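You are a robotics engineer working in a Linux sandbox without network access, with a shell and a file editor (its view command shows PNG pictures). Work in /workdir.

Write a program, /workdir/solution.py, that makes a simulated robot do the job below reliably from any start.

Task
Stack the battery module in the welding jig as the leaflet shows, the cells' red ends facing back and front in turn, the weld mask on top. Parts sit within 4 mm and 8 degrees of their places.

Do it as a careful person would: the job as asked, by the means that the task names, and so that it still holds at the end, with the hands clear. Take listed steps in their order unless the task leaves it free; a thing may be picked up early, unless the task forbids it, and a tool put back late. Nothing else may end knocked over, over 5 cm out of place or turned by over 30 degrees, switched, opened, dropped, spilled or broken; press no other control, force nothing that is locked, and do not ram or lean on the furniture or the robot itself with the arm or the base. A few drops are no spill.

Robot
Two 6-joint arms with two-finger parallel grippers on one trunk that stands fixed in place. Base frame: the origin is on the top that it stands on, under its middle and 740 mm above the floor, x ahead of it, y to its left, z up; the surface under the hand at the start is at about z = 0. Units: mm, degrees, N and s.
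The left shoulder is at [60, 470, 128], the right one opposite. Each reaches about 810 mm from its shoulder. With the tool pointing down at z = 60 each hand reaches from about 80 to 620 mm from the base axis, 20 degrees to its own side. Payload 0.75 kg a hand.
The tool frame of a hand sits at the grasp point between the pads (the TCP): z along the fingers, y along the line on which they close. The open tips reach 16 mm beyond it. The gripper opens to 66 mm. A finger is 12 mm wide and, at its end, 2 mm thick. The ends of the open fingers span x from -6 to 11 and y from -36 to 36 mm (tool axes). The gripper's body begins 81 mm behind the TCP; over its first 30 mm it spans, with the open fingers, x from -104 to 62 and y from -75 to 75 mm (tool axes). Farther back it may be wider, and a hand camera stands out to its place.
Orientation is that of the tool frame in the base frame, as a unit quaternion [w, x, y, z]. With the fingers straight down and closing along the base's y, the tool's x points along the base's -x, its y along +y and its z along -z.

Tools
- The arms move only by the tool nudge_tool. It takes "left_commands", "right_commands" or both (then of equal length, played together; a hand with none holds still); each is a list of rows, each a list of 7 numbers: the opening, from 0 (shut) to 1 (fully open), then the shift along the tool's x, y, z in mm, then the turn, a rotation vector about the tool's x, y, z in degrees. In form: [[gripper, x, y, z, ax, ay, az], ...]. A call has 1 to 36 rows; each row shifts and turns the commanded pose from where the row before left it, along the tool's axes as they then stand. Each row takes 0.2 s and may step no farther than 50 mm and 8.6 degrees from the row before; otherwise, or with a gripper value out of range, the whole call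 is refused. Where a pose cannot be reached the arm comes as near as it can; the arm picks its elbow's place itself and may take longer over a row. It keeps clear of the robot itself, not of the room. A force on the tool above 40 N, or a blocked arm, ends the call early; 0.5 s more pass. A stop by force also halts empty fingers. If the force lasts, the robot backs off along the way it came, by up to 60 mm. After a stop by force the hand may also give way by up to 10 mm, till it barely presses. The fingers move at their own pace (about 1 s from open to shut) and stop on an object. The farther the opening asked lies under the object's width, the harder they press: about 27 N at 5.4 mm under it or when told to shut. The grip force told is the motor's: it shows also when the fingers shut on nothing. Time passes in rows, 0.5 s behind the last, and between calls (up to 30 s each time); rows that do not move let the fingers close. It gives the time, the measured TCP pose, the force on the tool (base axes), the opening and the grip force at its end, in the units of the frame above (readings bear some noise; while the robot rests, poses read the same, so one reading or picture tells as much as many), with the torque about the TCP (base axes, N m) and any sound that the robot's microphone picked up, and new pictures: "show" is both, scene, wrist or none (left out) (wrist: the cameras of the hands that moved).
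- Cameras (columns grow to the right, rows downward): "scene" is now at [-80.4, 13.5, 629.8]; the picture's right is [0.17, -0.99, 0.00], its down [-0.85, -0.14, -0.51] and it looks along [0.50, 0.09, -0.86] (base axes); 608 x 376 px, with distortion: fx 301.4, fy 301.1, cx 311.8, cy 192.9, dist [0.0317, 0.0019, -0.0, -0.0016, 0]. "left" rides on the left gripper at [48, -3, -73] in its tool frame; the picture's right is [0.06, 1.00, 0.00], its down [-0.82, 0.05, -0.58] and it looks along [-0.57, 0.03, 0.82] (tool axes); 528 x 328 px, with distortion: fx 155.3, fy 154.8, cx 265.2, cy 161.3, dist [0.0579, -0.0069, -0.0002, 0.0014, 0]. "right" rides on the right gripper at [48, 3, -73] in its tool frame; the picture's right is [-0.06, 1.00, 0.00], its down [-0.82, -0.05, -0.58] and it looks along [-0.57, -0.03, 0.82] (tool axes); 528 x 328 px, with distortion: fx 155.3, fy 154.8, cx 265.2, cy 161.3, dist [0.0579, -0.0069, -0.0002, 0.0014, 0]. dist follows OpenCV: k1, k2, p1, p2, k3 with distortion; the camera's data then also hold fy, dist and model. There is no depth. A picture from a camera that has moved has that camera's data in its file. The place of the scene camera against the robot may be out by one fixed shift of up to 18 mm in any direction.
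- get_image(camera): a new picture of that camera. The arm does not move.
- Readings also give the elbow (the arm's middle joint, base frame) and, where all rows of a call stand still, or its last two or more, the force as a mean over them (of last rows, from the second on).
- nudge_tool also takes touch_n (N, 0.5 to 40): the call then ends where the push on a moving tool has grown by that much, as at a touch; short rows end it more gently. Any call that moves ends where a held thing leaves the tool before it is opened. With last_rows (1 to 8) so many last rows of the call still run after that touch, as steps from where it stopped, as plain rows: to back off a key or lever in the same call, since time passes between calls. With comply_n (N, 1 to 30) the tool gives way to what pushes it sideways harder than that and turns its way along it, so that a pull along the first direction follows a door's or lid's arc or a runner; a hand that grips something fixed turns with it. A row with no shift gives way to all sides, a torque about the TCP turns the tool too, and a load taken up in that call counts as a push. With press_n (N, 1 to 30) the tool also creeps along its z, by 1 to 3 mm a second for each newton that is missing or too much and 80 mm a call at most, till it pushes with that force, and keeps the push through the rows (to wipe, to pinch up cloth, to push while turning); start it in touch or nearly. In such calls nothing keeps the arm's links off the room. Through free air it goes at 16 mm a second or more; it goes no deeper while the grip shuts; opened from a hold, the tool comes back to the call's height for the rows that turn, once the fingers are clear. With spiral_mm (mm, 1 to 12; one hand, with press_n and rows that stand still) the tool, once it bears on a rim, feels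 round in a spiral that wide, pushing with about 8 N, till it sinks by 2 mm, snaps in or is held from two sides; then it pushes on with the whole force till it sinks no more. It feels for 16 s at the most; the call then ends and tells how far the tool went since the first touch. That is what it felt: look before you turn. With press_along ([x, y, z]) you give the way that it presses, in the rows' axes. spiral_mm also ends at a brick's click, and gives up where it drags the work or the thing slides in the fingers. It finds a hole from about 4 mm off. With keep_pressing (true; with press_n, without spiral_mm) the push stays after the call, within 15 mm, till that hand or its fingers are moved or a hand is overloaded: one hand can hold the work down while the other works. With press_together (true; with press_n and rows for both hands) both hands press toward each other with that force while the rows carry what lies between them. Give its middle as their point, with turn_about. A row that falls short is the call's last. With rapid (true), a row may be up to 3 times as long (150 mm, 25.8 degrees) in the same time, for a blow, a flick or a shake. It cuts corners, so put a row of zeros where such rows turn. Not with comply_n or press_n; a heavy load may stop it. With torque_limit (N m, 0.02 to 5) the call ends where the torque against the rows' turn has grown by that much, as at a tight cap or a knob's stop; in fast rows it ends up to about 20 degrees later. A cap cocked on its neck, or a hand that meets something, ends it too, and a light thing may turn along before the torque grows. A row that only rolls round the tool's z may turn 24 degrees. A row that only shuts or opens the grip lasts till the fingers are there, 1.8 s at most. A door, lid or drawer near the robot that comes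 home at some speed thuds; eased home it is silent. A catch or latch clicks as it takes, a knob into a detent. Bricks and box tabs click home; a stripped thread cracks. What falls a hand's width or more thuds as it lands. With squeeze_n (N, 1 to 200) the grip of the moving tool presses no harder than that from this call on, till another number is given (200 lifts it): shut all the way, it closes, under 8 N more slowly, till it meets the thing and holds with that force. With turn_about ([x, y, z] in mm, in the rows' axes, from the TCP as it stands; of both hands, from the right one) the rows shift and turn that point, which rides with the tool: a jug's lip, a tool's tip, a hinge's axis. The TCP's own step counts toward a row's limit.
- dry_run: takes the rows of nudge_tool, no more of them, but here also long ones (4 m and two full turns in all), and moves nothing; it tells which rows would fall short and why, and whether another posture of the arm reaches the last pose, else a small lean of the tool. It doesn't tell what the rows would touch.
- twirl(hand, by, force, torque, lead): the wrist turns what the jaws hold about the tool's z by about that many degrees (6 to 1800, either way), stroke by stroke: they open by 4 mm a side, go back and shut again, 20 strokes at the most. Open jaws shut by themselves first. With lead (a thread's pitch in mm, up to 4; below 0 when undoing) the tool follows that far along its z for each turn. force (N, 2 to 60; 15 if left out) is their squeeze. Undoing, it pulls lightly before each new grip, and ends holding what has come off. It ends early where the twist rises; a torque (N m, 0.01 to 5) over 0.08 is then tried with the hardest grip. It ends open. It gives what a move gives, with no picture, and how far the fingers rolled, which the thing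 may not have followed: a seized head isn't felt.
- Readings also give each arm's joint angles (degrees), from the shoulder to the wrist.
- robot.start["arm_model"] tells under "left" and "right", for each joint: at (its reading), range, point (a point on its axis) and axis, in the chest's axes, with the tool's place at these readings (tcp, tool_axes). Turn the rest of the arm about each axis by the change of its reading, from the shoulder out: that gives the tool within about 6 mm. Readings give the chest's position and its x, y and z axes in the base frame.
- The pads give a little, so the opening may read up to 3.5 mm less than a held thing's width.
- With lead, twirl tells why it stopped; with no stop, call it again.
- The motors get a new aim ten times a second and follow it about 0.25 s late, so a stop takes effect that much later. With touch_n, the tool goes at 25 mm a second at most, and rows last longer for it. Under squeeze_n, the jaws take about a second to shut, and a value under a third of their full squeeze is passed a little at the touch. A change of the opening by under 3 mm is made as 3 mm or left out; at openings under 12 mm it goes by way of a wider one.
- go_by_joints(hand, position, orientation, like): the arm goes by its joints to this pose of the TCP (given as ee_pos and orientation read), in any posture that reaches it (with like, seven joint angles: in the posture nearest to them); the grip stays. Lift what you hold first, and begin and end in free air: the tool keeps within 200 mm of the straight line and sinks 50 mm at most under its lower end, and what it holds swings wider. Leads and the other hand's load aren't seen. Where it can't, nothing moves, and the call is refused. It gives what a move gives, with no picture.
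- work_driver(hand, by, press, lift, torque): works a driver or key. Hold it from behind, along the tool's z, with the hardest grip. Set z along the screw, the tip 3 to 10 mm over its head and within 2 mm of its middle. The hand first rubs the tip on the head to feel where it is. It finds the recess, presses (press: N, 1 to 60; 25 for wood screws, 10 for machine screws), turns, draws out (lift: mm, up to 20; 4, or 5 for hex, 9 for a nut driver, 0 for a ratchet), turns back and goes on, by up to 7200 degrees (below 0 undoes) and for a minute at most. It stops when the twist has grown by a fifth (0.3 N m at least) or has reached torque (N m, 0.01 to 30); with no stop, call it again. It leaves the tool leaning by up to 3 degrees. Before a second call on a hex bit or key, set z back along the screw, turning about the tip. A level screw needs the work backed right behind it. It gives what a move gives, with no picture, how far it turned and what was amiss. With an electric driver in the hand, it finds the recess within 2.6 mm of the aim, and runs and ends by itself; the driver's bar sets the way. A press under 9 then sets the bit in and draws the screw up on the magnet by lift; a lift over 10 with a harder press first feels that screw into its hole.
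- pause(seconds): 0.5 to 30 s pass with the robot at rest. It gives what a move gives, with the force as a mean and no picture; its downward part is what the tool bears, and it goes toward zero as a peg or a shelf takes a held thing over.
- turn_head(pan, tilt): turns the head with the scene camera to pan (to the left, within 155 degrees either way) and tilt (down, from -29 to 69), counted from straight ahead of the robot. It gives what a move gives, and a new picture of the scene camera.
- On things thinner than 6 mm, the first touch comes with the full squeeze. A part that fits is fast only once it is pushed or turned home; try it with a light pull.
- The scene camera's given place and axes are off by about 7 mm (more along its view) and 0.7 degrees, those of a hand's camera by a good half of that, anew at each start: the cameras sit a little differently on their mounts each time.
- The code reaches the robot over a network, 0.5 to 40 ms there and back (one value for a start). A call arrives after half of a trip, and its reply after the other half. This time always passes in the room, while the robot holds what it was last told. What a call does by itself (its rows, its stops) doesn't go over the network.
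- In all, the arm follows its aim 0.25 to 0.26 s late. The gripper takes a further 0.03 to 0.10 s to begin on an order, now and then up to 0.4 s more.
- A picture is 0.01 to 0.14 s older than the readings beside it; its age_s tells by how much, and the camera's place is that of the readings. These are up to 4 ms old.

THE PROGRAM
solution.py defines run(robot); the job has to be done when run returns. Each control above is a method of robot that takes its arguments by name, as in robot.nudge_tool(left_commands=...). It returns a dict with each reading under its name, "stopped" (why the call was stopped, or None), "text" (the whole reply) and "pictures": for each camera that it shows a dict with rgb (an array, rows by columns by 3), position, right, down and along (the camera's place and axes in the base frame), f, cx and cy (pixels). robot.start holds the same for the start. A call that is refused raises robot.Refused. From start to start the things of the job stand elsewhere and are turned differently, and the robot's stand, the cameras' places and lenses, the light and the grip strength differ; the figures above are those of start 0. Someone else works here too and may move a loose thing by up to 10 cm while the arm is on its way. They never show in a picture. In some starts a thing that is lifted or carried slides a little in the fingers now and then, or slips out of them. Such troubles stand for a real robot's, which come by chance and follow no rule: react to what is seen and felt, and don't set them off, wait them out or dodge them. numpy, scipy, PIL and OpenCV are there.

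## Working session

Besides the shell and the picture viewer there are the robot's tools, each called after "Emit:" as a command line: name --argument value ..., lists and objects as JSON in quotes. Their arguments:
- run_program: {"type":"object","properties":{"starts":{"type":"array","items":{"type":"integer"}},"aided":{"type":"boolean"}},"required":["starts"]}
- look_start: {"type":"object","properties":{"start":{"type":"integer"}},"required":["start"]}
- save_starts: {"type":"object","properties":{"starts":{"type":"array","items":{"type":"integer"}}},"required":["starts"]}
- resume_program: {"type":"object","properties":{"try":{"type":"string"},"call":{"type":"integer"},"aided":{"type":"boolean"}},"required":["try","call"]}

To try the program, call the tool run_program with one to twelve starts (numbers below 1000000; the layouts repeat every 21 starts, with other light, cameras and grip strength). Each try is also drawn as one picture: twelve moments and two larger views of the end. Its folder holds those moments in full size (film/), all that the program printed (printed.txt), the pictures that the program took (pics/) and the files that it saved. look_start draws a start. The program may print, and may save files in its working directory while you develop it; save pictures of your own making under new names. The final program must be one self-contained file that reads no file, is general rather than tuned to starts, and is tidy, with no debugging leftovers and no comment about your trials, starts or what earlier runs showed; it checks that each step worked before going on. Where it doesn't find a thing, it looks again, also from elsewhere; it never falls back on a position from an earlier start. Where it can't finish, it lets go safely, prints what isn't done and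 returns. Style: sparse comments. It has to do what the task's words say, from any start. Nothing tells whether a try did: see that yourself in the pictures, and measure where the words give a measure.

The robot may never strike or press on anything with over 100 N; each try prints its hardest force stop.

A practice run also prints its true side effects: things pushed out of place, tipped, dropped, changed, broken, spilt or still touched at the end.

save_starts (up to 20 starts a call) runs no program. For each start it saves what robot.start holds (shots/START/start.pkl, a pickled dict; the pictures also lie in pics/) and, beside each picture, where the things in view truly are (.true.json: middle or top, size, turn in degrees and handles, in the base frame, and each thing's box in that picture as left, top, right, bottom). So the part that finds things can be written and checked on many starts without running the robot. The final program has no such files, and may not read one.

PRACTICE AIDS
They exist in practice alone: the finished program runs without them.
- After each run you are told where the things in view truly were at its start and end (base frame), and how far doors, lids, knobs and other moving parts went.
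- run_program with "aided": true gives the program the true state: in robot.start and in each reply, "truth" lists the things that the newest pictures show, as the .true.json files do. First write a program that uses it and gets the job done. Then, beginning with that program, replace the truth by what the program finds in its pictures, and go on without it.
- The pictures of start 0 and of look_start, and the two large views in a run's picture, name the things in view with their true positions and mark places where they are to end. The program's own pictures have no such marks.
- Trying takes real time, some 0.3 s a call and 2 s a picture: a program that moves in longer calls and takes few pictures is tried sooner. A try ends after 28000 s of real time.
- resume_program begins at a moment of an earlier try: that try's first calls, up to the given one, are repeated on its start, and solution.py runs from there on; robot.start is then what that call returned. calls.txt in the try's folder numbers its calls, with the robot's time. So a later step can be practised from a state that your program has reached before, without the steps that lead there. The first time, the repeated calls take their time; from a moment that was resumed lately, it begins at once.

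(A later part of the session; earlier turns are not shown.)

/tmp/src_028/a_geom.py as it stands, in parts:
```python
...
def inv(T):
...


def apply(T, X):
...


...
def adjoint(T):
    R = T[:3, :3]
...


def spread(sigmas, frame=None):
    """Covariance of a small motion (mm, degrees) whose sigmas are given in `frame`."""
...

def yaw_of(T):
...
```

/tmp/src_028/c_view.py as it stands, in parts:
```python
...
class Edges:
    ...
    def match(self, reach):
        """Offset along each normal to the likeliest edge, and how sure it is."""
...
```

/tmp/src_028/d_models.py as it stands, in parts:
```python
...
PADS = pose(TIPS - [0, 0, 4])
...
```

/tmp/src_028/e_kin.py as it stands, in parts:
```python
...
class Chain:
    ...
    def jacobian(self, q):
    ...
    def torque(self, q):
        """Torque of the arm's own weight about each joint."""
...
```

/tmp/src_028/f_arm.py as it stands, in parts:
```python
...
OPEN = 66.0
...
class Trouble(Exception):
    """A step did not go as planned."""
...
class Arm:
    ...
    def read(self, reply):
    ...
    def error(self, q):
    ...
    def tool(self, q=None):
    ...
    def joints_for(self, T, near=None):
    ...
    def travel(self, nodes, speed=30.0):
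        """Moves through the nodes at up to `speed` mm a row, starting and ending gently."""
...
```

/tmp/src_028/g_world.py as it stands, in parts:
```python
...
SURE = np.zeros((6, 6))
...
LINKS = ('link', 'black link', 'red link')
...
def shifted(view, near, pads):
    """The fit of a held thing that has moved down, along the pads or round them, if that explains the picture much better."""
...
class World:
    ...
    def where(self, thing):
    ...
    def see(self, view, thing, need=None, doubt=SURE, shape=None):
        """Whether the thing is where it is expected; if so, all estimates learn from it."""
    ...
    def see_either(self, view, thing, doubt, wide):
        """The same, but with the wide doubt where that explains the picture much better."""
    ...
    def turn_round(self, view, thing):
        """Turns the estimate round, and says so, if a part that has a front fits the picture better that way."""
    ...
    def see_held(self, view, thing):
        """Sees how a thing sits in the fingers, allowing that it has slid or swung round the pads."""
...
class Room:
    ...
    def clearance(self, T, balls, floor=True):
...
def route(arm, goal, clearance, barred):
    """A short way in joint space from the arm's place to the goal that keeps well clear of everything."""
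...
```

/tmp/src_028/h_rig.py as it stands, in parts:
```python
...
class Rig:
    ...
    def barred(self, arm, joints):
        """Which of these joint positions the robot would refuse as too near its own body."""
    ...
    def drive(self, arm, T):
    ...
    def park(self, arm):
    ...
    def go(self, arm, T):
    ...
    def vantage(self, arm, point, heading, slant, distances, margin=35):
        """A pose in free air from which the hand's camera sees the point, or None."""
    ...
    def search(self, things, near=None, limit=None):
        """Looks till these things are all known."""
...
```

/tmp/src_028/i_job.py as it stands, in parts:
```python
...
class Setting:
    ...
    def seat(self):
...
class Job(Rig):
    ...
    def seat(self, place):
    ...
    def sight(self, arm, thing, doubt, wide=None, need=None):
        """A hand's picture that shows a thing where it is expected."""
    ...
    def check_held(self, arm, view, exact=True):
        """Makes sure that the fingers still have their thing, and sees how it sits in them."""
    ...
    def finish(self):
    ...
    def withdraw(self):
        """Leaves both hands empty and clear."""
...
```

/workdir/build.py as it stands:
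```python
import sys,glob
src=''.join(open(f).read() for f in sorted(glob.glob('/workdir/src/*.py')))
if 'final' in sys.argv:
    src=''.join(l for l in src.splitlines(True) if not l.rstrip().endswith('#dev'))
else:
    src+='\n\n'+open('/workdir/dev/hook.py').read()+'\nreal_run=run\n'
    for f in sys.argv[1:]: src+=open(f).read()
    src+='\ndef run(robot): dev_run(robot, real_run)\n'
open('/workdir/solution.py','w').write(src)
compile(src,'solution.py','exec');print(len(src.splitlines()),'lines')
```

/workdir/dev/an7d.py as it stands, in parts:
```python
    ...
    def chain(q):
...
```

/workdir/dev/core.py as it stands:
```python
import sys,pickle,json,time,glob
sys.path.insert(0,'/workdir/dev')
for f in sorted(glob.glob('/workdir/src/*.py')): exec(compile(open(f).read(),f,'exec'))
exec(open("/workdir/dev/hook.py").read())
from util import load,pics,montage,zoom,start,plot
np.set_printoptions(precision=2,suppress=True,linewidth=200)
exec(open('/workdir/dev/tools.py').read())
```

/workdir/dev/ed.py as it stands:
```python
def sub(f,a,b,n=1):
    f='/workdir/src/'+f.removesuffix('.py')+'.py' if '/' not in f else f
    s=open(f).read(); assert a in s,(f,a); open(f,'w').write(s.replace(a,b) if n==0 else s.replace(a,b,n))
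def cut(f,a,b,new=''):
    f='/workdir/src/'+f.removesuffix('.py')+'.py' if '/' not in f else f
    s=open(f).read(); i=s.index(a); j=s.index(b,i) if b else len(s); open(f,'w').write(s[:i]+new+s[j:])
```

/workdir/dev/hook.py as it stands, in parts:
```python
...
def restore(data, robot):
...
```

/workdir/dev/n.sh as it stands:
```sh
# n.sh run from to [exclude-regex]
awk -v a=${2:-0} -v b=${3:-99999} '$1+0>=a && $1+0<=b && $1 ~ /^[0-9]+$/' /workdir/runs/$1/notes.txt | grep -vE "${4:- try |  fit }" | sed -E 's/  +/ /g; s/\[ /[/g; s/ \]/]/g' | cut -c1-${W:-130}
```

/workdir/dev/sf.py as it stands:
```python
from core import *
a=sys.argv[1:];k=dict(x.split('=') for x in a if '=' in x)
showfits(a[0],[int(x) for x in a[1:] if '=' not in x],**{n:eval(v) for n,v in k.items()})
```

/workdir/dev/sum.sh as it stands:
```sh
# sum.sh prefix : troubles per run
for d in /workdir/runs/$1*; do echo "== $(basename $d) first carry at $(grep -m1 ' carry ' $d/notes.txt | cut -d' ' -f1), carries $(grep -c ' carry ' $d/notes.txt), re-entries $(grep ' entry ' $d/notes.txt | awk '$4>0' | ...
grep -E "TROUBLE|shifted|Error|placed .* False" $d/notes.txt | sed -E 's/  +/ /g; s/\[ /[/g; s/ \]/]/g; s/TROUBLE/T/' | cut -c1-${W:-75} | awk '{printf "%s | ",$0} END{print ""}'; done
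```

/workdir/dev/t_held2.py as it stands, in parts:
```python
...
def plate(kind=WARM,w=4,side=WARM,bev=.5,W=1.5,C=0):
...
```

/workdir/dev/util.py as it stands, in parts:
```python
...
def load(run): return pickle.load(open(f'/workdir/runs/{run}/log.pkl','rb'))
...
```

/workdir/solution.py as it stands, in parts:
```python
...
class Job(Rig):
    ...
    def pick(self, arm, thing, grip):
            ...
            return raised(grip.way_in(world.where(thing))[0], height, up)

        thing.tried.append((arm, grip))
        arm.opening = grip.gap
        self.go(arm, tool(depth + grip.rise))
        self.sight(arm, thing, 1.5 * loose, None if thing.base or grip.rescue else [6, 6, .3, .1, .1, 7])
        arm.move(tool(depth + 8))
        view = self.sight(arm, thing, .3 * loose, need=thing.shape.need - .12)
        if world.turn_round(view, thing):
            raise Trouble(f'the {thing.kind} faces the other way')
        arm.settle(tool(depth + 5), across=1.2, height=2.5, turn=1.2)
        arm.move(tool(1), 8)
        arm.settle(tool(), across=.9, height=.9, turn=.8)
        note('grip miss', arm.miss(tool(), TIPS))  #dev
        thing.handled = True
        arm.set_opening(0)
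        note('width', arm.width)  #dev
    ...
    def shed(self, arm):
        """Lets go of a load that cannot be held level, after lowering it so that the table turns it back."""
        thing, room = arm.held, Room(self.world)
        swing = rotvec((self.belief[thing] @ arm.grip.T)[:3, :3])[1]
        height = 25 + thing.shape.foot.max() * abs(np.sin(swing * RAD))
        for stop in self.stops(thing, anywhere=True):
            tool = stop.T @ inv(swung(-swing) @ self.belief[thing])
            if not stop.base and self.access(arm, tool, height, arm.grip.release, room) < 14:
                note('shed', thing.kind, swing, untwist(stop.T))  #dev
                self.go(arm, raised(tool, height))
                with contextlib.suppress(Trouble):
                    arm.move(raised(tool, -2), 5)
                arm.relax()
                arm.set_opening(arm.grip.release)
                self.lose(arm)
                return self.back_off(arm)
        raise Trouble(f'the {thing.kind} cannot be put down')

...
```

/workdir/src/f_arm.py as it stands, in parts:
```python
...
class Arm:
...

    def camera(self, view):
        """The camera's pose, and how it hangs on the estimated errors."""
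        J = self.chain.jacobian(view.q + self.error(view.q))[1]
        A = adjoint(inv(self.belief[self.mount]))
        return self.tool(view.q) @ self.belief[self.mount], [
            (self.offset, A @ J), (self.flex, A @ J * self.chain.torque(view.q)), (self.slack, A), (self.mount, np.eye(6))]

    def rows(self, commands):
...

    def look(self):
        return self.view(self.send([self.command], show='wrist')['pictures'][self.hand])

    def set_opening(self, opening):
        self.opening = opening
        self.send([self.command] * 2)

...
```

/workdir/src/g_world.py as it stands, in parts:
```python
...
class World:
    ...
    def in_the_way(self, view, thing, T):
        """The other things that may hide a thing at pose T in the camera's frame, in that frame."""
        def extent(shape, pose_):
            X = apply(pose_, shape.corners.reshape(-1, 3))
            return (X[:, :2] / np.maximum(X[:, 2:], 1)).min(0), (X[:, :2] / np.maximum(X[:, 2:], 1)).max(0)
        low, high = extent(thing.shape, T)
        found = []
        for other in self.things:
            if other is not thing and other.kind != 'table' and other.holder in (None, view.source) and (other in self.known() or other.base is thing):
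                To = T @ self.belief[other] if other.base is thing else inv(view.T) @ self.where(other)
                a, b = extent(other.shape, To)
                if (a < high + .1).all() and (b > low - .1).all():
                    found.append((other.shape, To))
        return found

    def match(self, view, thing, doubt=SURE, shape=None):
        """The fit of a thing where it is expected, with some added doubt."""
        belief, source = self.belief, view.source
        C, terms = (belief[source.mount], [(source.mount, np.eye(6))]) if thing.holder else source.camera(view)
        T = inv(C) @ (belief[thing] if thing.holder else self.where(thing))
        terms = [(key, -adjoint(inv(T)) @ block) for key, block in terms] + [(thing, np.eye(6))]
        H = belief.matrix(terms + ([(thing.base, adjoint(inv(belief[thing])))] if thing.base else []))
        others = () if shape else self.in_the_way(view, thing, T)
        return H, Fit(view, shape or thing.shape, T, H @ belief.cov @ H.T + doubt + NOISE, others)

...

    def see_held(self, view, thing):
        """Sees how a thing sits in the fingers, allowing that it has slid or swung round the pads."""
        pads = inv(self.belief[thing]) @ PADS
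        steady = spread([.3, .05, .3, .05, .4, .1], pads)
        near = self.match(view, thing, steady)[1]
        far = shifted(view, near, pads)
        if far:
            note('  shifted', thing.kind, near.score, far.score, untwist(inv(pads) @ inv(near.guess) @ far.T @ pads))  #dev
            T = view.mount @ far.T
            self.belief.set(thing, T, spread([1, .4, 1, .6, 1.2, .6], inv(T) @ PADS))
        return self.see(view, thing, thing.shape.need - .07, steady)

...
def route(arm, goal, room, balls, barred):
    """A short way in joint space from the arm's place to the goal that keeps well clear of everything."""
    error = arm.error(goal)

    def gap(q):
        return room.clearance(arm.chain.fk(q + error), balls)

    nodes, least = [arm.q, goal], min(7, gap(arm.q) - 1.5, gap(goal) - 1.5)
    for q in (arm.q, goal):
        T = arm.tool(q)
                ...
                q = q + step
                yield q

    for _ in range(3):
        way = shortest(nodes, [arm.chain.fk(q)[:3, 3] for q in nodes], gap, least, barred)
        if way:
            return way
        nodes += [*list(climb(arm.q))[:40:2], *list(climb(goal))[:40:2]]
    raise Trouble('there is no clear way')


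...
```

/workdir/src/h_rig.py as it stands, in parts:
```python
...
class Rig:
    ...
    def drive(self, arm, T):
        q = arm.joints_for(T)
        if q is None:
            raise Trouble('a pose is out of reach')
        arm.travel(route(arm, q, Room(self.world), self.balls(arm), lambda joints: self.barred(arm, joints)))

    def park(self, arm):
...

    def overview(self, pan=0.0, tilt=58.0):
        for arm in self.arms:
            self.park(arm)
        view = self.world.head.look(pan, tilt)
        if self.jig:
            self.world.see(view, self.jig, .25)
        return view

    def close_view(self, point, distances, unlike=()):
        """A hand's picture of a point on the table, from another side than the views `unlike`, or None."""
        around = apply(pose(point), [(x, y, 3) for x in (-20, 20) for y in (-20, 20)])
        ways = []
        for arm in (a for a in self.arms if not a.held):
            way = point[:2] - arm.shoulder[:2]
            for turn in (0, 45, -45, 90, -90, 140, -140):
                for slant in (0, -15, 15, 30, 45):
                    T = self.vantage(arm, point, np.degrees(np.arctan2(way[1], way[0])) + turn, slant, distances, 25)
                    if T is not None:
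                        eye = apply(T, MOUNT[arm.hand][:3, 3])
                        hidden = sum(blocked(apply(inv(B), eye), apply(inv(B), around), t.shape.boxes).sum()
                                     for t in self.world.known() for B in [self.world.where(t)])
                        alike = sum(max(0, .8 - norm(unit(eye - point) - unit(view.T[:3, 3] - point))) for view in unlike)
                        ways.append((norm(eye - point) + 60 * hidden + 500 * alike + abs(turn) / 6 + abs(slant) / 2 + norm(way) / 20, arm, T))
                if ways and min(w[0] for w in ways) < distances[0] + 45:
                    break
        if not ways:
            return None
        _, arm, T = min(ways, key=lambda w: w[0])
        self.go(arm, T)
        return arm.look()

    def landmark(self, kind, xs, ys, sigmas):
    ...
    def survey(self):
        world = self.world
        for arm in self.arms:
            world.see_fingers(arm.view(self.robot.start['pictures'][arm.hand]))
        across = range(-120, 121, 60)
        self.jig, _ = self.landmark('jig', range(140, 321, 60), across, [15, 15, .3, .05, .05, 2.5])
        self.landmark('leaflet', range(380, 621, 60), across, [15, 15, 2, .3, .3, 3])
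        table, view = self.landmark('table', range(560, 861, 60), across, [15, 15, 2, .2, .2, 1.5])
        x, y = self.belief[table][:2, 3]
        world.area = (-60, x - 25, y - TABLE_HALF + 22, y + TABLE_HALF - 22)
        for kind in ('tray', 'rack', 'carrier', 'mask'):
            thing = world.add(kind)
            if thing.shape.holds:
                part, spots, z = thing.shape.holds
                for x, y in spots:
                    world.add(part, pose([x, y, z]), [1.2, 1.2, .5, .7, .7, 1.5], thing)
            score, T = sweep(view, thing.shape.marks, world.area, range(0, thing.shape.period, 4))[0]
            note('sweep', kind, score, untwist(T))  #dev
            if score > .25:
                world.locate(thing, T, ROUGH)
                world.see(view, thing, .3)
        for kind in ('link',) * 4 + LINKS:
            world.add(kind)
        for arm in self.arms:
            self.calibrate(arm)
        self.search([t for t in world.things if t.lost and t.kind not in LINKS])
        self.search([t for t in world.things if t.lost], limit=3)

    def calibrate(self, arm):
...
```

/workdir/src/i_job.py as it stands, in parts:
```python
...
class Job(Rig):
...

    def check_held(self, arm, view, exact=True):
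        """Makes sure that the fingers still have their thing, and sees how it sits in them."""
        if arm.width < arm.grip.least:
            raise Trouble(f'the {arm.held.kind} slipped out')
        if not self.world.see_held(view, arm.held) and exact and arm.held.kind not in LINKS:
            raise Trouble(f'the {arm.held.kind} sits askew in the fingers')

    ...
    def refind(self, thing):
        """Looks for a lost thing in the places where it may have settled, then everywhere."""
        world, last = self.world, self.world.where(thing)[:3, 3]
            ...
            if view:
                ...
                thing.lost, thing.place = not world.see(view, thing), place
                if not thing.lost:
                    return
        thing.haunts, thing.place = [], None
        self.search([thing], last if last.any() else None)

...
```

```bash
cd /workdir; cat > /tmp/e1.py <<'EOF'
exec(open('/workdir/dev/ed.py').read())
sub('f_arm', '''    def camera(self, view):
        """The camera's pose, and how it hangs on the estimated errors."""
        J = self.chain.jacobian(view.q + self.error(view.q))[1]
        A = adjoint(inv(self.belief[self.mount]))
        return self.tool(view.q) @ self.belief[self.mount], [
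            (self.offset, A @ J), (self.flex, A @ J * self.chain.torque(view.q)), (self.slack, A), (self.mount, np.eye(6))]
''', '''    def sway(self, q, key):
        """How a pose that is kept in the tool's frame hangs on the estimated errors."""
        J, A = self.chain.jacobian(q + self.error(q))[1], adjoint(inv(self.belief[key]))
        return [(self.offset, A @ J), (self.flex, A @ J * self.chain.torque(q)), (self.slack, A), (key, np.eye(6))]

    def camera(self, view):
        return self.tool(view.q) @ self.belief[self.mount], self.sway(view.q, self.mount)
''')
sub('g_world', '''other.kind != 'table' and other.holder in (None, view.source) and (other''', '''other.kind != 'table' and (other''')
sub('g_world', '''        belief, source = self.belief, view.source
        C, terms = (belief[source.mount], [(source.mount, np.eye(6))]) if thing.holder else source.camera(view)
        T = inv(C) @ (belief[thing] if thing.holder else self.where(thing))
        terms = [(key, -adjoint(inv(T)) @ block) for key, block in terms] + [(thing, np.eye(6))]
''', '''        belief, source, own = self.belief, view.source, thing.holder is view.source
        C, terms = (belief[source.mount], [(source.mount, np.eye(6))]) if own else source.camera(view)
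        T = inv(C) @ (belief[thing] if own else self.where(thing))
        terms = [(key, -adjoint(inv(T)) @ block) for key, block in terms]
        terms += thing.holder.sway(thing.holder.q, thing) if thing.holder and not own else [(thing, np.eye(6))]
''')
sub('g_world', '''    def see_held(self, view, thing):
        """Sees how a thing sits in the fingers, allowing that it has slid or swung round the pads."""
        pads = inv(self.belief[thing]) @ PADS
        steady = spread([.3, .05, .3, .05, .4, .1], pads)
        near = self.match(view, thing, steady)[1]
        far = shifted(view, near, pads)
''', '''    def see_held(self, view, thing, free=True):
        """Sees how a thing sits in the fingers; if `free`, allowing that it has slid or swung round the pads."""
        pads = inv(self.belief[thing]) @ PADS
        steady = spread([.3, .05, .3, .05, .4, .1], pads) * free
        near = self.match(view, thing, steady)[1]
        far = free and shifted(view, near, pads)
''')
sub('g_world', '''            T = view.mount @ far.T
''', '''            T = self.belief[thing] @ inv(near.guess) @ far.T
''')
sub('h_rig', '''    def overview(self''', '''    def side_view(self, arm, point):
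        """The other hand's picture across the jig, where it has room for that: it shows the face of a plate."""
        other = next(a for a in self.arms if a is not arm)
        if other.parked:
            headings = yaw_of(self.belief[self.jig]) - np.sign(other.shoulder[1]) * np.array([82, 70])
            poses = [T for T in (self.vantage(other, point, heading, 55, (280, 310)) for heading in headings) if T is not None]
            if not poses:
                return None
            other.parked, other.opening = False, OPEN
            self.drive(other, poses[0])
        view = other.look()
        return view if self.world.see(view, self.jig, .3) else None

    def overview(self''')
sub('i_job', '''    def look(self):
        view = self.arm.look()
        self.job.check_held(self.arm, view, exact=bool(self.place.base))
        if self.place.base:
            self.world.see(view, self.place.base, .35)
''', '''    def side_view(self):
        if self.thing.kind == 'plate' and self.place.base is self.job.jig:
            return self.job.side_view(self.arm, apply(self.seat(), [0, 0, 125]))

    def look(self):
        view = self.arm.look()
        if self.place.base:
            self.world.see(view, self.place.base, .35)
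        self.job.check_held(self.arm, view, self.side_view(), exact=bool(self.place.base))
''')
sub('i_job', '''    def check_held(self, arm, view, exact=True):''', '''    def check_held(self, arm, view, side=None, exact=True):''')
sub('i_job', '''        if not self.world.see_held(view, arm.held) and exact''', '''        seen = bool(side) and self.world.see_held(side, arm.held)
        if not self.world.see_held(view, arm.held, free=not seen) and not seen and exact''')
sub('i_job', '''        if not thing.lost:
            self.sight(arm, thing, [0] * 6, [2, 2, 4, 3, 3, 3])
''', '''        side, wide = setting.side_view(), [2, 2, 4, 3, 3, 3]
        if not thing.lost and not (side and self.world.see_either(side, thing, SURE, spread(wide))):
            self.sight(arm, thing, [0] * 6, wide)
''')
EOF
python /tmp/e1.py; cat src/e_kin.py | sed -n 70,116p; sed -n 140,215p src/c_view.py
```

```text
    def allows(self, q):
        return (q > self.low).all() and (q < self.high).all() and q[2] > 14 and q[4] > 20


class Belief:
    """One Gaussian estimate of all poses and of the errors of arms and cameras."""

    def __init__(self):
        self.value, self.slot, self.cov = {}, {}, np.zeros((0, 0))

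    def __getitem__(self, key):
        return self.value[key]

    def set(self, key, value, cov):
        if key not in self.slot:
            self.slot[key] = slice(len(self.cov), len(self.cov) + 6)
            self.cov = np.pad(self.cov, (0, 6))
        s = self.slot[key]
        self.cov[s], self.cov[:, s] = 0, 0
        self.value[key], self.cov[s, s] = value, cov

    def loosen(self, key, cov):
        s = self.slot[key]
        self.cov[s, s] += cov

    def fade(self, key, keep, cov):
        s = self.slot[key]
        self.value[key] = self.value[key] * keep
        self.cov[s] *= keep
        self.cov[:, s] *= keep
        self.cov[s, s] += (1 - keep ** 2) * cov

    def matrix(self, terms):
        H = np.zeros((6, len(self.cov)))
        for key, block in terms:
            H[:, self.slot[key]] += block
        return H

    def update(self, H, before, change, after):
        """A fit has moved the quantity H x by `change` and its covariance from `before` to `after`."""
        K = self.cov @ H.T @ np.linalg.inv(before)
        self.cov -= K @ (before - after) @ K.T
        self.cov = (self.cov + self.cov.T) / 2
        dx = K @ change
        for key, s in self.slot.items():
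            v = self.value[key]
            self.value[key] = v @ twist(dx[s]) if v.ndim == 2 else v + dx[s]

def seeds(view, shape, guess, prior, others=(), count=4):
    """The best poses on a grid over the prior, with their scores."""
    e = Edges(view, shape, guess, others)
    if len(e.uv) < 8:
        return []
    keep = np.unique(np.linspace(0, len(e.uv) - 1, 220).astype(int))
    L = np.linalg.cholesky(prior + 1e-8 * np.eye(6))
    _, sv, V = np.linalg.svd((e.J2[keep] @ L).reshape(-1, 6) / np.sqrt(len(keep)), full_matrices=False)
    pitch = 1.3
    while np.prod(2 * np.floor(2.8 * sv / pitch) + 1) > 8000:
        pitch *= 1.1
    axes = [np.arange(-m, m + 1) * pitch / s for m, s in zip(np.floor(2.8 * sv / pitch), np.maximum(sv, 1e-6))]
    grid = np.stack(np.meshgrid(*axes, indexing='ij'), -1).reshape(-1, 6)
    grid = grid[norm(grid, 1) < 3.3]
    x = grid @ V @ L.T
    shift = np.moveaxis(e.J2[keep] @ x.T, 1, 2).astype(np.float32)
    a, b = e.response(e.uv[keep, None] + shift, keep)
    good = np.maximum(a - .8 * b - 1, 0)
    score = e.weight[keep] @ (good / (good + 4)) / e.weight[keep].sum() - .004 * (grid ** 2).sum(1)
    found = []
    while len(found) < count and score.max() > -1:
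        k = score.argmax()
        found.append((score[k], guess @ twist(x[k])))
        score[np.sqrt(((shift - shift[:, k:k + 1]) ** 2).sum(2).mean(0)) < 2.2 * pitch] = -1
    return found


class Fit:
    """Pose T of a shape in the camera's frame, refined on its edges from a guess with covariance `prior`."""

    def __init__(self, view, shape, guess, prior, others=(), wide=True):
        self.view, self.shape, self.guess, self.others = view, shape, guess, others
        self.prior = prior + 1e-8 * np.eye(6)
        self.T, self.cov, self.score, self.seen = guess, self.prior, 0.0, 0.0
        starts = [T for _, T in seeds(view, shape, guess, prior, others)] if wide else [guess]
        tried = [t for t in map(self.refine, starts) if t]
        if tried:
            _, self.T, self.cov, self.score, self.seen, self.edges, self.offset = max(tried, key=lambda t: t[0])

    def evidence(self):
        return (self.score - .25) * self.seen

    def refine(self, T):
        info = np.linalg.inv(self.prior)
        for reach in (4.0, 3.0, 2.2, 1.8, 1.5, 1.5):
            e = Edges(self.view, self.shape, T, self.others, None if reach in (4.0, 1.8) else idx)
            idx = e.idx
            if len(idx) < 8:
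                return None
            d, sure = e.match(np.full(len(idx), reach))
            x0, x = untwist(inv(self.guess) @ T), np.zeros(6)
            for _ in range(3):
                w = e.weight * sure / (1 + ((d - e.J @ x) / (.3 * reach)) ** 2)
                w *= min(1, 150 / (w.sum() + 1e-6)) / .7 ** 2
                H = e.J.T @ (e.J * w[:, None]) + info
                x = np.linalg.solve(H, e.J.T @ (w * d) - info @ x0)
            T = T @ twist(x)
        r = d - e.J @ x
        seen = e.weight.sum()
        score = (e.weight * sure * np.exp(-.5 * (r / .6) ** 2)).sum() / seen
        return score - .003 * (x0 @ info @ x0), T, np.linalg.inv(H), score, seen, e, np.where(sure > .2, r, np.nan)


def hunt(view, shape, guesses, prior, others=(), merit=lambda fit: fit.score * min(1, fit.seen / 30)):
    """The best fit around any of several guesses."""
    found = sorted((s for T in guesses for s in seeds(view, shape, T, prior, others, 2)), key=lambda s: -s[0])
    fits = [Fit(view, shape, T, prior, others, wide=False) for _, T in found[:8]]
    return max(fits, key=merit, default=None)


def likeness(view, marks, T):
    """How well the colours agree with the marks of a shape at pose T: 1 at best."""
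    uv = view.pixels(apply(T, [m[:3] for m in marks]))
    shown = [(m[4], View.sample(view.tint(m[3]), p[None])[0]) for m, p, ok in zip(marks, uv, view.inside(uv)) if ok]
    return sum(w * tint for w, tint in shown) / max(sum(w for w, _ in shown if w > 0), .1)
```

```bash
cd /workdir; W=150 bash dev/n.sh 028_start49 1060 1200 'try|fit' | cut -c1-150; echo; W=150 bash dev/n.sh 028_start43 700 900 'try|fit' | cut -c1-150 | head -50
```

```text
1061 seat 2.34 2.57 [-1.3 -0.4 -2.3 -0.5 -0.2 0.2]
1065 placed red link [-0.4 -0.3 -0.1 0.1 -0. 0.]
1065 checkpoint 1
1102 carry mask left [210.5 412. 0.1 0. 0. 169.8] lean 0.00 13.40 0.00 False
1109 TROUBLE the left arm stopped: left hand out of reach, approached as far as the arm can
1132 carry mask left [210.9 412.1 -0.7 -0.1 -0. 169.8] lean 0.00 13.40 0.00 False
1139 TROUBLE the left arm stopped: left hand out of reach, approached as far as the arm can
1150 carry mask left [211. 411.9 -0.8 -0.2 -0.1 169.8] lean 0.00 13.40 0.00 False
1158 TROUBLE the left arm stopped: left hand out of reach, approached as far as the arm can
1161 carry mask left [210.9 412. -0.8 -0.2 -0.1 169.8] lean 0.00 13.40 0.00 False
1174 grip miss [0.3 0.1 0.8 0.2 0. -0.1]
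1175 width 13.60
1177 depth 17.50 17.97
1177 put mask True [0. 0. 127.2 0. 0. 0.]
1193 peck True [0.3 -0.2 -0.5 0. 0.1 0.3]
1196 sink 4 [-0.3 0. 0.5 0.3 0.2 0.1]
1198 seat 0.61 0.83 [-0.4 -0.1 -0.6 0.1 0.1 -0.1]

700 peck True [-0.5 0.5 0.3 0.1 -0.1 0.3]
704 seat 2.06 2.20 [-0.7 -1.1 -2.1 -0.3 0.1 0.4]
708 placed link [0.6 -0.2 1.4 0. -0.1 -0.2]
708 checkpoint 7
708 carry link right [505.6 -390.2 -0.2 -0.1 -0.1 133.6] lean 0.00 10 0.00 False
710 TROUBLE the link is not where it should be
774 carry link right [113.6 -358.8 -0.1 0. 0. 68.] lean 20.00 10 14.00 False
830 TROUBLE the right arm stopped: right hand out of reach, approached as far as the arm can
831 carry link right [113.6 -358.8 -0.1 0. 0. 68.] lean 20.00 10 12.21 False
863 TROUBLE the right arm stopped: right hand out of reach, approached as far as the arm can
868 carry link right [113.6 -358.8 -0.1 0. 0. 68.] lean 15.00 10 7.00 False
892 grip miss [0.5 0.4 0.4 -0.3 -0.3 -0.1]
893 width 9.60
894 draw 40 [40. 0. 8.3] 0.00
898 depth 7.54 8.93
898 put link False [320. 0. 0. 0. 0. 0.]
```

```bash
cd /workdir; cat > /tmp/e2.py <<'EOF'
exec(open('/workdir/dev/ed.py').read())
sub('h_rig', '''        q = arm.joints_for(T)
        if q is None:
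            raise Trouble('a pose is out of reach')
        arm.travel(route(arm, q, self.clearance(arm), lambda joints: self.barred(arm, joints)))
''', '''        goal = arm.joints_for(T)
        if goal is None:
            raise Trouble('a pose is out of reach')

        def wary(joints):
            """Between its ends, a route should still be free with the elbow folded a little more."""
            away = np.minimum(*(np.abs(joints - end).max(1) for end in (arm.q, goal)))
            return self.barred(arm, joints + np.outer(np.minimum(away / 5, 3), np.eye(6)[2]))

        way = route(arm, goal, self.clearance(arm), wary) or route(arm, goal, self.clearance(arm), lambda joints: self.barred(arm, joints))
        if not way:
            raise Trouble('there is no clear way')
        arm.travel(way)
''')
sub('g_world', '''    raise Trouble('there is no clear way')
''', '')
sub('g_world', '''to the goal that keeps well clear of everything."""''', '''to the goal that keeps well clear of everything, or None."""''')
sub('h_rig', '''        if not ways:
            return None
        _, arm, T = min(ways, key=lambda w: w[0])
        self.go(arm, T)
        return arm.look()
''', '''        for _, arm, T in sorted(ways, key=lambda w: w[0])[:3]:
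            with contextlib.suppress(Trouble):
                self.go(arm, T)
                return arm.look()
''')
sub('h_rig', '''            if T is not None:
                self.go(arm, T)
                seen += self.world.see(arm.look(), self.jig)
''', '''            with contextlib.suppress(Trouble):
                if T is not None:
                    self.go(arm, T)
                    seen += self.world.see(arm.look(), self.jig)
''')
sub('h_rig', '''        self.search([t for t in world.things if t.lost and t.kind not in LINKS])
        self.search([t for t in world.things if t.lost], limit=3)
''', '''        with contextlib.suppress(Trouble):
            self.search([t for t in world.things if t.lost and t.kind not in LINKS])
            self.search([t for t in world.things if t.lost], limit=3)
''')
sub('h_rig', '''        for arm in self.arms:
            self.park(arm)
        view = self.world.head''', '''        for arm in self.arms:
            with contextlib.suppress(Trouble):
                self.park(arm)
        view = self.world.head''')
sub('i_job', '''        if world.turn_round(view, thing):''', '''        if not grip.rescue and world.turn_round(view, thing):''')
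EOF
python /tmp/e2.py; cat > dev/x_res.py <<'EOF'
def real_run(robot):
    job = restore(STATE, robot)
    job.todo = job.todo[:NSTEP]
    try:
        job.finish()
    except Trouble as t:
        print('Stopped', t)
    job.withdraw()
EOF
cat > dev/mkres.py <<'EOF'
import sys,pickle,subprocess
run,call,n=sys.argv[1],int(sys.argv[2]),int(sys.argv[3])
L=pickle.load(open(f'/workdir/runs/{run}/log.pkl','rb'))
open('/tmp/x_state.py','w').write(f'STATE={L["states"][call]!r}\nNSTEP={n}\n')
print(subprocess.run(['python','build.py','/tmp/x_state.py','dev/x_res.py',*sys.argv[4:]],cwd='/workdir',capture_output=True,text=True).stdout)
EOF
python dev/mkres.py 028_start56 78 5
```

```text
2224 lines
```

Emit:
resume_program --try "028_start56" --call 78

```text
start 56: the program ran to its end; ended at 630 s after 265 calls; force stops 0; side effects: none; picture: runs/029_start56/film.png
truly, at the start (base frame, mm): small battery cell middle [290.0, 382.0, 65.0], turned -92.0 degrees; small battery cell middle [288.0, 320.0, 65.0], turned -92.0 degrees; small battery cell middle [286.0, 258.0, 65.0], turned -92.0 degrees; small battery cell middle [394.0, 379.0, 65.0], turned -92.0 degrees; small battery cell middle [392.0, 317.0, 65.0], turned -92.0 degrees; small battery cell middle [390.0, 255.0, 65.0], turned -92.0 degrees; insulating plate middle [408.0, -261.0, 57.0], turned -97.0 degrees; insulating plate middle [403.0, -297.0, 57.0], turned -97.0 degrees; insulating plate middle [398.0, -332.0, 57.0], turned -97.0 degrees; insulating plate middle [394.0, -368.0, 57.0], turned -97.0 degrees; insulating plate middle [389.0, -404.0, 57.0], turned -97.0 degrees; link carrier middle [231.0, -323.0, 7.0], turned -91.0 degrees; cell link middle [56.0, -179.0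, 8.0], turned -104.0 degrees; cell link middle [305.0, -259.0, 8.0], turned -81.0 degrees; cell link middle [382.0, -22.0, 8.0], turned 81.0 degrees; cell link middle [86.0, -309.0, 8.0], turned -119.0 degrees
truly, at the end (base frame, mm): small battery cell middle [290.0, 382.0, 65.0], turned -92.0 degrees; small battery cell middle [288.0, 320.0, 65.0], turned -92.0 degrees; small battery cell middle [286.0, 258.0, 65.0], turned -92.0 degrees; small battery cell middle [394.0, 379.0, 65.0], turned -92.0 degrees; small battery cell middle [392.0, 317.0, 65.0], turned -92.0 degrees; small battery cell middle [390.0, 255.0, 65.0], turned -92.0 degrees; insulating plate middle [249.0, -94.0, 63.0], turned 90.0 degrees; insulating plate middle [248.0, -62.0, 63.0], turned 90.0 degrees; insulating plate middle [248.0, -30.0, 63.0], turned 90.0 degrees; insulating plate middle [249.0, 3.0, 63.0], turned 90.0 degrees; insulating plate middle [248.0, 34.0, 63.0], turned 90.0 degrees; link carrier middle [231.0, -323.0, 7.0], turned -91.0 degrees; cell link middle [56.0, -179.0, 8.0], turned -104.0 degrees; cell link middle [305.0, -259.0, 8.0], turned -81.0 degrees; cell link middle [382.0, -22.0, 8.0], turned 81.0 degrees; cell link middle [86.0, -309.0, 8.0], turned -119.0 degrees
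calls 265 wall 424 cpu 35
```

```bash
cd /workdir; W=130 bash dev/n.sh 029_start56 0 110 'try' | cut -c1-130; W=100 bash dev/sum.sh 029
```

```text
0 checkpoint 5
0 carry plate right [386.7 -409.2 6. 0. -0. 172.4] lean 0.00 3 0.00 False
2 fit 0 rack 0.57 114 [-1.1 -7.3 1.1 -0.3 -0.3 -0.1] chi 4.62
2 fit 1 plate 0.64 77 [0.9 0.3 -0.3 0.7 0.3 -0.2] chi 1.19
4 fit 2 rack 0.64 105 [-0.1 0.1 0.2 0. -0.2 -0.] chi 0.92
4 fit 3 plate 0.71 104 [-0.3 0.9 0.4 0.3 0.1 -0.3] chi 1.27
10 grip miss [-0.4 -0.1 0.2 -0.2 -0.2 0.2]
11 width 1.80
13 fit 4 plate held 0.67 135 [-0.9 -0. 1.1 0. 0.2 0.] chi 1.33
13 depth 33.00 34.58
13 put plate True [0. 64.6 12. 0. 0. 0.]
15 fit 5 jig 0.64 475 [1.6 -1.3 -0. -0.2 -0.2 0.1] chi 2.06
17 fit 6 jig 0.38 177 [-1.7 -0.3 -0.7 -0. 0.1 -0.2] chi 1.26
17 fit 7 plate held 0.57 100 [0.2 0.4 -0.6 0. -0.1 -0.] chi 0.92
17 fit 8 plate held 0.56 137 [0.4 -0.3 -0.1 -0.2 -0.2 -0.] chi 1.54
19 fit 9 jig 0.64 463 [-0.1 -0.2 -0.1 -0. -0. -0.1] chi 0.83
20 fit 10 jig 0.37 171 [0.1 -0. -0.2 -0. -0. -0.] chi 0.53
20 fit 11 plate held 0.61 106 [-0.4 0.3 -0.5 -0. 0.3 -0.] chi 1.05
20 fit 12 plate held 0.56 137 [0.4 -0.1 -0.1 -0. -0.3 -0.] chi 1.11
22 peck True [-0.2 -0.1 1.2 -0. -0.1 -0.2]
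24 fit 13 jig 0.64 454 [0. -0.1 0.2 -0. -0.1 -0.] chi 0.74
25 fit 14 jig 0.38 175 [-0.1 -0. -0.2 -0. -0. -0.1] chi 0.70
25 fit 15 plate held 0.58 78 [-0.2 0.2 -0.5 -0. -0.1 -0.] chi 1.16
25 fit 16 plate held 0.51 151 [0.3 -0.3 0.4 -0.1 -0.1 -0.1] chi 1.73
26 sink 33.73 [-0.4 -0.3 -0.2 0. -0.2 0.3]
27 sink 15.93 [-0.1 0.1 -1.8 -0. -0. 0.3]
28 sink 4 [-0.8 -0.7 -2.7 -0.2 0.2 0.2]
30 fit 17 jig 0.64 334 [0.6 0.2 0.3 0. -0. -0.1] chi 1.84
31 fit 18 jig 0.32 237 [0.1 -0. 0. -0. -0. 0.1] chi 0.53
31 fit 19 plate held 0.33 46 [0.1 0.1 -0.2 -0. 0.1 -0.] chi 0.60
31 fit 20 plate held 0.50 87 [0.4 -0.1 0.8 0.2 -0.1 0.] chi 2.30
31 seat 6.80 6.90 [-0.2 -1.3 -6.8 -0.3 0.2 0.2]
34 fit 21 jig 0.64 331 [-0.1 -0.1 0.2 -0. 0. -0.1] chi 1.06
35 fit 22 jig 0.33 237 [-0.1 -0.1 0. -0. -0. 0.1] chi 0.85
35 fit 23 plate held 0.33 46 [0. 0.1 -0.2 -0. 0.1 -0.] chi 0.52
35 fit 24 plate held 0.50 84 [0.4 -0.1 0.4 0.2 -0.1 -0.] chi 1.75
35 seat 6.81 6.90 [-0.2 -1.4 -6.8 -0.4 0.1 0.3]
38 fit 25 jig 0.64 333 [-0.2 -0. 0.1 0. -0. -0.1] chi 1.30
39 fit 26 jig 0.31 235 [0.1 -0.1 0.1 -0. -0. 0.] chi 0.45
39 fit 27 plate held 0.34 46 [-0.1 0. -0.1 -0. -0. 0.] chi 0.27
39 fit 28 plate held 0.51 85 [0.5 -0.1 0.5 0.2 -0.2 0.1] chi 1.93
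39 seat 7.01 7.15 [0. -1.3 -7. -0.2 0.2 0.4]
42 fit 29 jig 0.64 326 [0.2 -0. -0. -0. -0. 0.1] chi 1.01
43 fit 30 jig 0.30 234 [-0.2 -0.1 0.1 -0. -0. 0.] chi 0.91
43 shifted plate 0.31 0.50 [0.3 0.3 8.5 0.1 -0.5 0.]
43 fit 31 plate held 0.52 42 [0.3 0.1 -0. -0.1 -0.2 -0.1] chi 0.41
43 fit 32 plate held 0.62 102 [1.6 0.4 1. 0.5 -0.9 0.] chi 1.89
43 seat -0.66 0.06 [1.9 -1. 0.7 -0.8 -1.2 0.1]
47 fit 33 jig 0.39 247 [-0.1 0. -0. 0. -0. 0.] chi 0.53
47 fit 34 plate 0.73 45 [0.2 0.4 -3.2 -1.8 -0.4 0.3] chi 1.00
47 placed plate [0.2 0.4 -3.2 -1.8 -0.4 0.3]
47 carry plate left [248.4 34.6 8.5 0.6 -2.9 179.9] lean 0.00 3 0.00 False
50 fit 35 jig 0.63 452 [2. -0.5 0.8 -0.1 0. 0.1] chi 3.13
50 fit 36 plate 0.56 79 [0.7 -1.3 1.3 0.8 -0.2 -0.6] chi 1.05
52 fit 37 jig 0.64 413 [0. -0.1 0.1 0.1 0.1 0.] chi 0.62
52 fit 38 plate 0.61 78 [0.4 0.2 1. 0.1 -0.1 -0.1] chi 1.56
53 grip miss [0.1 -0.5 0.1 -0.2 -0. -0.]
54 width 1.80
56 shifted plate 0.56 0.68 [-0.1 -0.2 5.4 -0.1 -12. -0.2]
56 fit 39 plate held 0.63 123 [0. -0.5 -0. -0.3 -0. 0.] chi 0.50
56 depth 33.00 29.24
56 put plate True [0. 64.6 12. 0. 0. 0.]
64 fit 40 jig 0.53 433 [-1.1 -0.6 0.2 -0.1 0.1 -0.] chi 1.36
66 fit 41 jig 0.44 212 [-0.9 -0.7 -0.5 -0.1 0. 0.1] chi 1.01
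66 shifted plate 0.12 0.51 [-0.9 0.5 -0. -0.1 12.8 -0.2]
66 fit 42 plate held 0.52 106 [0.1 0.6 -0.3 0.2 -0.1 0.1] chi 0.62
66 fit 43 plate held 0.64 121 [-0.6 -0.4 0.4 -0.2 -0.1 -0.3] chi 1.58
69 fit 44 jig 0.63 502 [-0.4 0.1 -0.2 -0. 0.1 0.1] chi 1.34
71 fit 45 jig 0.48 205 [-0.3 -0.1 0.1 -0. -0. 0.] chi 0.91
71 fit 46 plate held 0.55 148 [-1.1 0.3 0.3 0.1 0.3 0.1] chi 1.91
71 fit 47 plate held 0.65 137 [0.4 -0.4 0. -0.3 -0.1 -0.1] chi 1.77
73 fit 48 jig 0.64 474 [-0.1 0.1 0.1 -0. 0. 0.1] chi 0.81
74 fit 49 jig 0.48 202 [0. -0.2 -0.1 -0. -0. -0.] chi 0.68
74 fit 50 plate held 0.40 146 [-0.2 0. -0.1 0. 0.1 0.] chi 0.44
74 fit 51 plate held 0.64 138 [0.4 -0.2 0.8 -0.1 0.1 -0.] chi 2.64
81 peck True [0.1 -0.4 0.9 -0.1 -0.1 -0.2]
83 fit 52 jig 0.62 459 [-0. 0. 0.1 -0. -0. 0.1] chi 0.66
84 fit 53 jig 0.48 203 [0.2 -0. 0.1 -0. -0. -0.] chi 0.75
84 fit 54 plate held 0.41 131 [0.2 0.1 -0.2 -0. -0.3 0.] chi 0.79
84 fit 55 plate held 0.64 136 [0.1 -0.1 -0.5 -0. -0.1 0.] chi 1.31
85 sink 34.15 [0.5 -0. 0.2 0.1 -0.1 0.1]
86 sink 15.90 [-0.4 0. 1.4 0.1 -0.2 0.1]
87 sink 4 [-0.3 -0. 0.2 0.3 -0.1 0.1]
89 fit 56 jig 0.58 325 [-0.2 0. 0.9 0.1 -0. 0.] chi 1.98
90 fit 57 jig 0.47 198 [0.1 -0.1 -0. -0. -0. -0.] chi 0.41
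90 fit 58 plate held 0.32 86 [-0. 0.2 0.3 0.1 -0.2 0.] chi 1.11
90 fit 59 plate held 0.61 99 [-0.1 -0.1 -0.2 0.1 0.1 -0.] chi 1.38
90 seat 0.57 0.60 [-0.2 1.5 -0.6 0.6 -0. 0.1]
94 fit 60 jig 0.50 216 [0.1 -0.2 -0.2 -0. -0. -0.] chi 0.79
94 fit 61 plate 0.53 86 [0.3 0.2 0.5 -0. -0.1 -0.1] chi 0.61
94 placed plate [0.2 0.2 0.5 -0. -0.1 -0.1]
94 checkpoint 4
94 carry plate right [394.3 -369. 6.5 0.2 0.2 172.3] lean 0.00 3 0.00 False
97 fit 62 rack 0.61 126 [0.3 -1. 0.5 -0.1 -0.2 -0.1] chi 1.41
97 fit 63 plate 0.63 77 [0.7 0.6 -0.4 0.6 0.5 -0.2] chi 1.28
99 fit 64 rack 0.59 114 [0.1 -0.1 0.1 0. -0.1 -0.] chi 0.48
99 fit 65 plate 0.68 84 [-0.1 0.3 0.2 0.2 0. -0.1] chi 0.63
102 grip miss [0.8 0.3 -0.4 -0.3 -0.1 -0.3]
103 width 1.80
105 fit 66 plate held 0.69 133 [-0.6 0. 1.1 -0. 0.3 -0.] chi 1.25
105 depth 33.00 34.07
105 put plate True [0. 32.3 12. 0. 0. 0.]
107 fit 67 jig 0.61 529 [-1.6 -0.4 -0.1 -0.1 0. -0.] chi 2.33
109 fit 68 jig 0.46 168 [-0.7 -0.8 0.3 -0.1 0.1 -0.1] chi 0.84
109 shifted plate 0.47 0.59 [0.3 -0.4 5.9 0.4 -0.6 0.1]
109 fit 69 plate held 0.61 138 [0.1 -0.9 -0.5 -0.5 -0.1 -0.1] chi 0.93
109 fit 70 plate held 0.58 142 [0.6 0.6 -0.6 0.2 -0.2 0.1] chi 2.06
== 029_start56 first carry at 0, carries 6, re-entries 2, seats 9
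43 shifted plate 0.31 0.50 [0.3 0.3 8.5 0.1 -0.5 0.] | 56 shifted plate 0.56 0.68 [-0.1 -0.2 5.4 -0.1 -12. -0.2] | 66 shifted plate 0.12 0.51 [-0.9 0.5 -0. -0.1 12.8 -0.2] | 109 shifted plate 0.47 0.59 [0.3 -0.4 5.9 0.4 -0.6 0.1] | 129 shifted plate 0.42 0.51 [-0.4 -0.1 1.2 -0. -2.4 0.1] | 176 shifted plate 0.32 0.65 [0.7 0.2 27.5 0.1 -0.1 -0.] | 255 shifted plate 0.26 0.67 [8.4 -0. 27.8 0. 2. -0.] | 
```

```bash
cd /workdir/dev; python sf.py 029_start56 6 7 15 19 31 34 s=2 cols=2;  W=130 bash n.sh 029_start56 165 265 'try' 2>/dev/null | head -0; cd ..; W=130 bash dev/n.sh 029_start56 165 265 'try|jig|rack' | cut -c1-130
```

```text
165 fit 104 plate held 0.60 77 [0.1 -0.1 -0.1 -0. 0.1 -0.] chi 0.53
165 fit 105 plate held 0.64 137 [-0. -0.1 -0. -0.1 0. -0.] chi 0.47
167 peck True [0.5 -0.3 -0.2 -0.2 -0.1 0.3]
170 fit 108 plate held 0.51 72 [-0.1 -0.1 0.4 0. 0. -0.] chi 0.95
170 fit 109 plate held 0.65 137 [0.1 -0.1 -0.2 -0.1 0. 0.] chi 0.73
171 sink 34.59 [-0.2 -0.4 0. -0.1 -0.2 -0.]
172 sink 16.55 [-0.7 -0.5 -0.3 -0.2 0. -0.1]
173 sink 4 [-0.5 -0.1 0.3 0.1 0.1 -0.3]
176 shifted plate 0.32 0.65 [0.7 0.2 27.5 0.1 -0.1 -0.]
176 fit 112 plate held 0.67 27 [-0.7 -0. -0.2 0. 0.4 0.] chi 0.41
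176 fit 113 plate held 0.40 48 [-0.1 0.1 -0.1 0.1 -0.7 -0.1] chi 2.34
176 seat -27.36 -27.02 [-0.3 -0.7 27.4 -0. 0.6 -0.3]
180 fit 115 plate 0.68 48 [0.1 0.1 -1.3 -0.2 -0.1 -0.4] chi 1.18
180 placed plate [0.1 0.1 -1.2 -0.2 -0.1 -0.3]
180 checkpoint 2
180 carry plate right [403.8 -297.5 6.4 0.4 0.3 172.3] lean 0.00 3 0.00 False
183 fit 117 plate 0.72 99 [0.8 -0.3 -0.2 0.1 0.5 -0.3] chi 0.93
185 fit 119 plate 0.64 107 [-0.1 0.1 -0. 0.1 0.2 0.] chi 0.49
190 grip miss [0.1 0.2 -0.4 0.3 0.2 -0.1]
191 width 1.80
193 fit 120 plate held 0.70 134 [-0.8 0.1 0.7 0.1 0.2 -0.] chi 0.99
193 depth 33.00 34.60
193 put plate True [0. -32.3 12. 0. 0. 0.]
198 fit 123 plate held 0.56 143 [-0. -0.2 0.3 -0. -0.2 0.] chi 0.75
198 fit 124 plate held 0.69 133 [0.3 -0. -0.2 -0. -0.1 0.] chi 0.91
201 fit 127 plate held 0.53 112 [0. -0. 0.1 0. -0. 0.] chi 0.30
201 fit 128 plate held 0.65 134 [-0.1 -0.1 -0.1 -0.1 0.1 0.] chi 0.82
210 peck True [-0.5 -0.1 -1. -0.3 -0.1 0.5]
213 fit 131 plate held 0.57 86 [0.1 -0. -0.3 -0. -0.1 -0.] chi 0.64
213 fit 132 plate held 0.62 135 [-0. -0.1 0. -0.1 0.1 0.1] chi 1.28
214 sink 35.95 [-1. 0.5 -0.2 0.1 -0. -0.3]
215 sink 18.19 [-1.3 0.1 -1.1 0. 0.1 -0.3]
216 sink 4 [-1.3 -0.1 -0.8 0.1 0.1 -0.3]
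219 fit 135 plate held 0.40 56 [0. 0. -0.1 -0. -0. -0.] chi 0.26
219 fit 136 plate held 0.66 116 [-0.2 -0. -0. -0.1 0.5 -0.1] chi 1.80
219 seat 0.01 0.17 [-0.7 -0.5 -0. 0. -0.3 -0.3]
223 fit 138 plate 0.67 50 [0. 0.1 -1.3 -0.1 0.3 -0.] chi 1.13
223 placed plate [0. 0.1 -1.2 -0.1 0.2 -0.]
223 checkpoint 1
223 carry plate right [408.7 -261.7 6.3 0.5 0.2 172.2] lean 0.00 3 0.00 False
226 fit 140 plate 0.54 78 [1.7 0.2 0.6 0.6 0.1 -0.1] chi 1.48
228 fit 142 plate 0.66 84 [-0.7 -0.4 -0.7 -0.2 0.3 -0.1] chi 1.42
233 grip miss [0.4 0.2 0.8 -0.4 -0.4 0.4]
234 width 1.80
236 fit 143 plate held 0.69 135 [-0.9 0.1 1.1 0.1 0.5 -0.] chi 1.24
236 depth 33.00 35.17
236 put plate True [0. -64.6 12. 0. 0. 0.]
240 fit 146 plate held 0.59 143 [-0.1 0. -0.4 0. -0.1 -0.] chi 0.73
240 fit 147 plate held 0.69 136 [0.3 0. 0. -0. 0. 0.1] chi 1.21
243 fit 150 plate held 0.50 112 [0.2 0. -0.1 0. -0.1 0.] chi 0.38
243 fit 151 plate held 0.64 135 [-0.2 -0.1 0.2 -0. 0.1 0.] chi 0.83
246 peck True [0.2 -0.2 -0.1 -0.1 -0.2 -0.3]
249 fit 154 plate held 0.53 102 [0. -0.1 -0.1 0. -0.2 -0.] chi 0.74
249 fit 155 plate held 0.64 125 [-0.1 -0.1 -0.3 -0.1 0.3 0.] chi 1.32
250 sink 34.32 [-0.6 -0. 0.8 0. -0.2 -0.1]
251 sink 15.55 [-0.6 0.1 -0.6 -0.2 -0. -0.1]
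252 sink 4 [-0.7 0.1 -0.2 -0.2 -0. -0.]
255 shifted plate 0.26 0.67 [8.4 -0. 27.8 0. 2. -0.]
255 fit 158 plate held 0.67 29 [0.1 0. 0. 0. -0.1 -0.1] chi 0.16
255 fit 159 plate held 0.16 48 [-0. -0.1 0. -0.1 0. -0.] chi 0.12
255 seat -27.81 -26.60 [9.6 -1.2 27.8 -0.3 -2.1 0.1]
259 fit 161 plate 0.55 50 [0.2 0.4 -2. -0.4 0.3 0.] chi 1.80
259 placed plate [0.2 0.3 -1.8 -0.4 0.3 0.]
```

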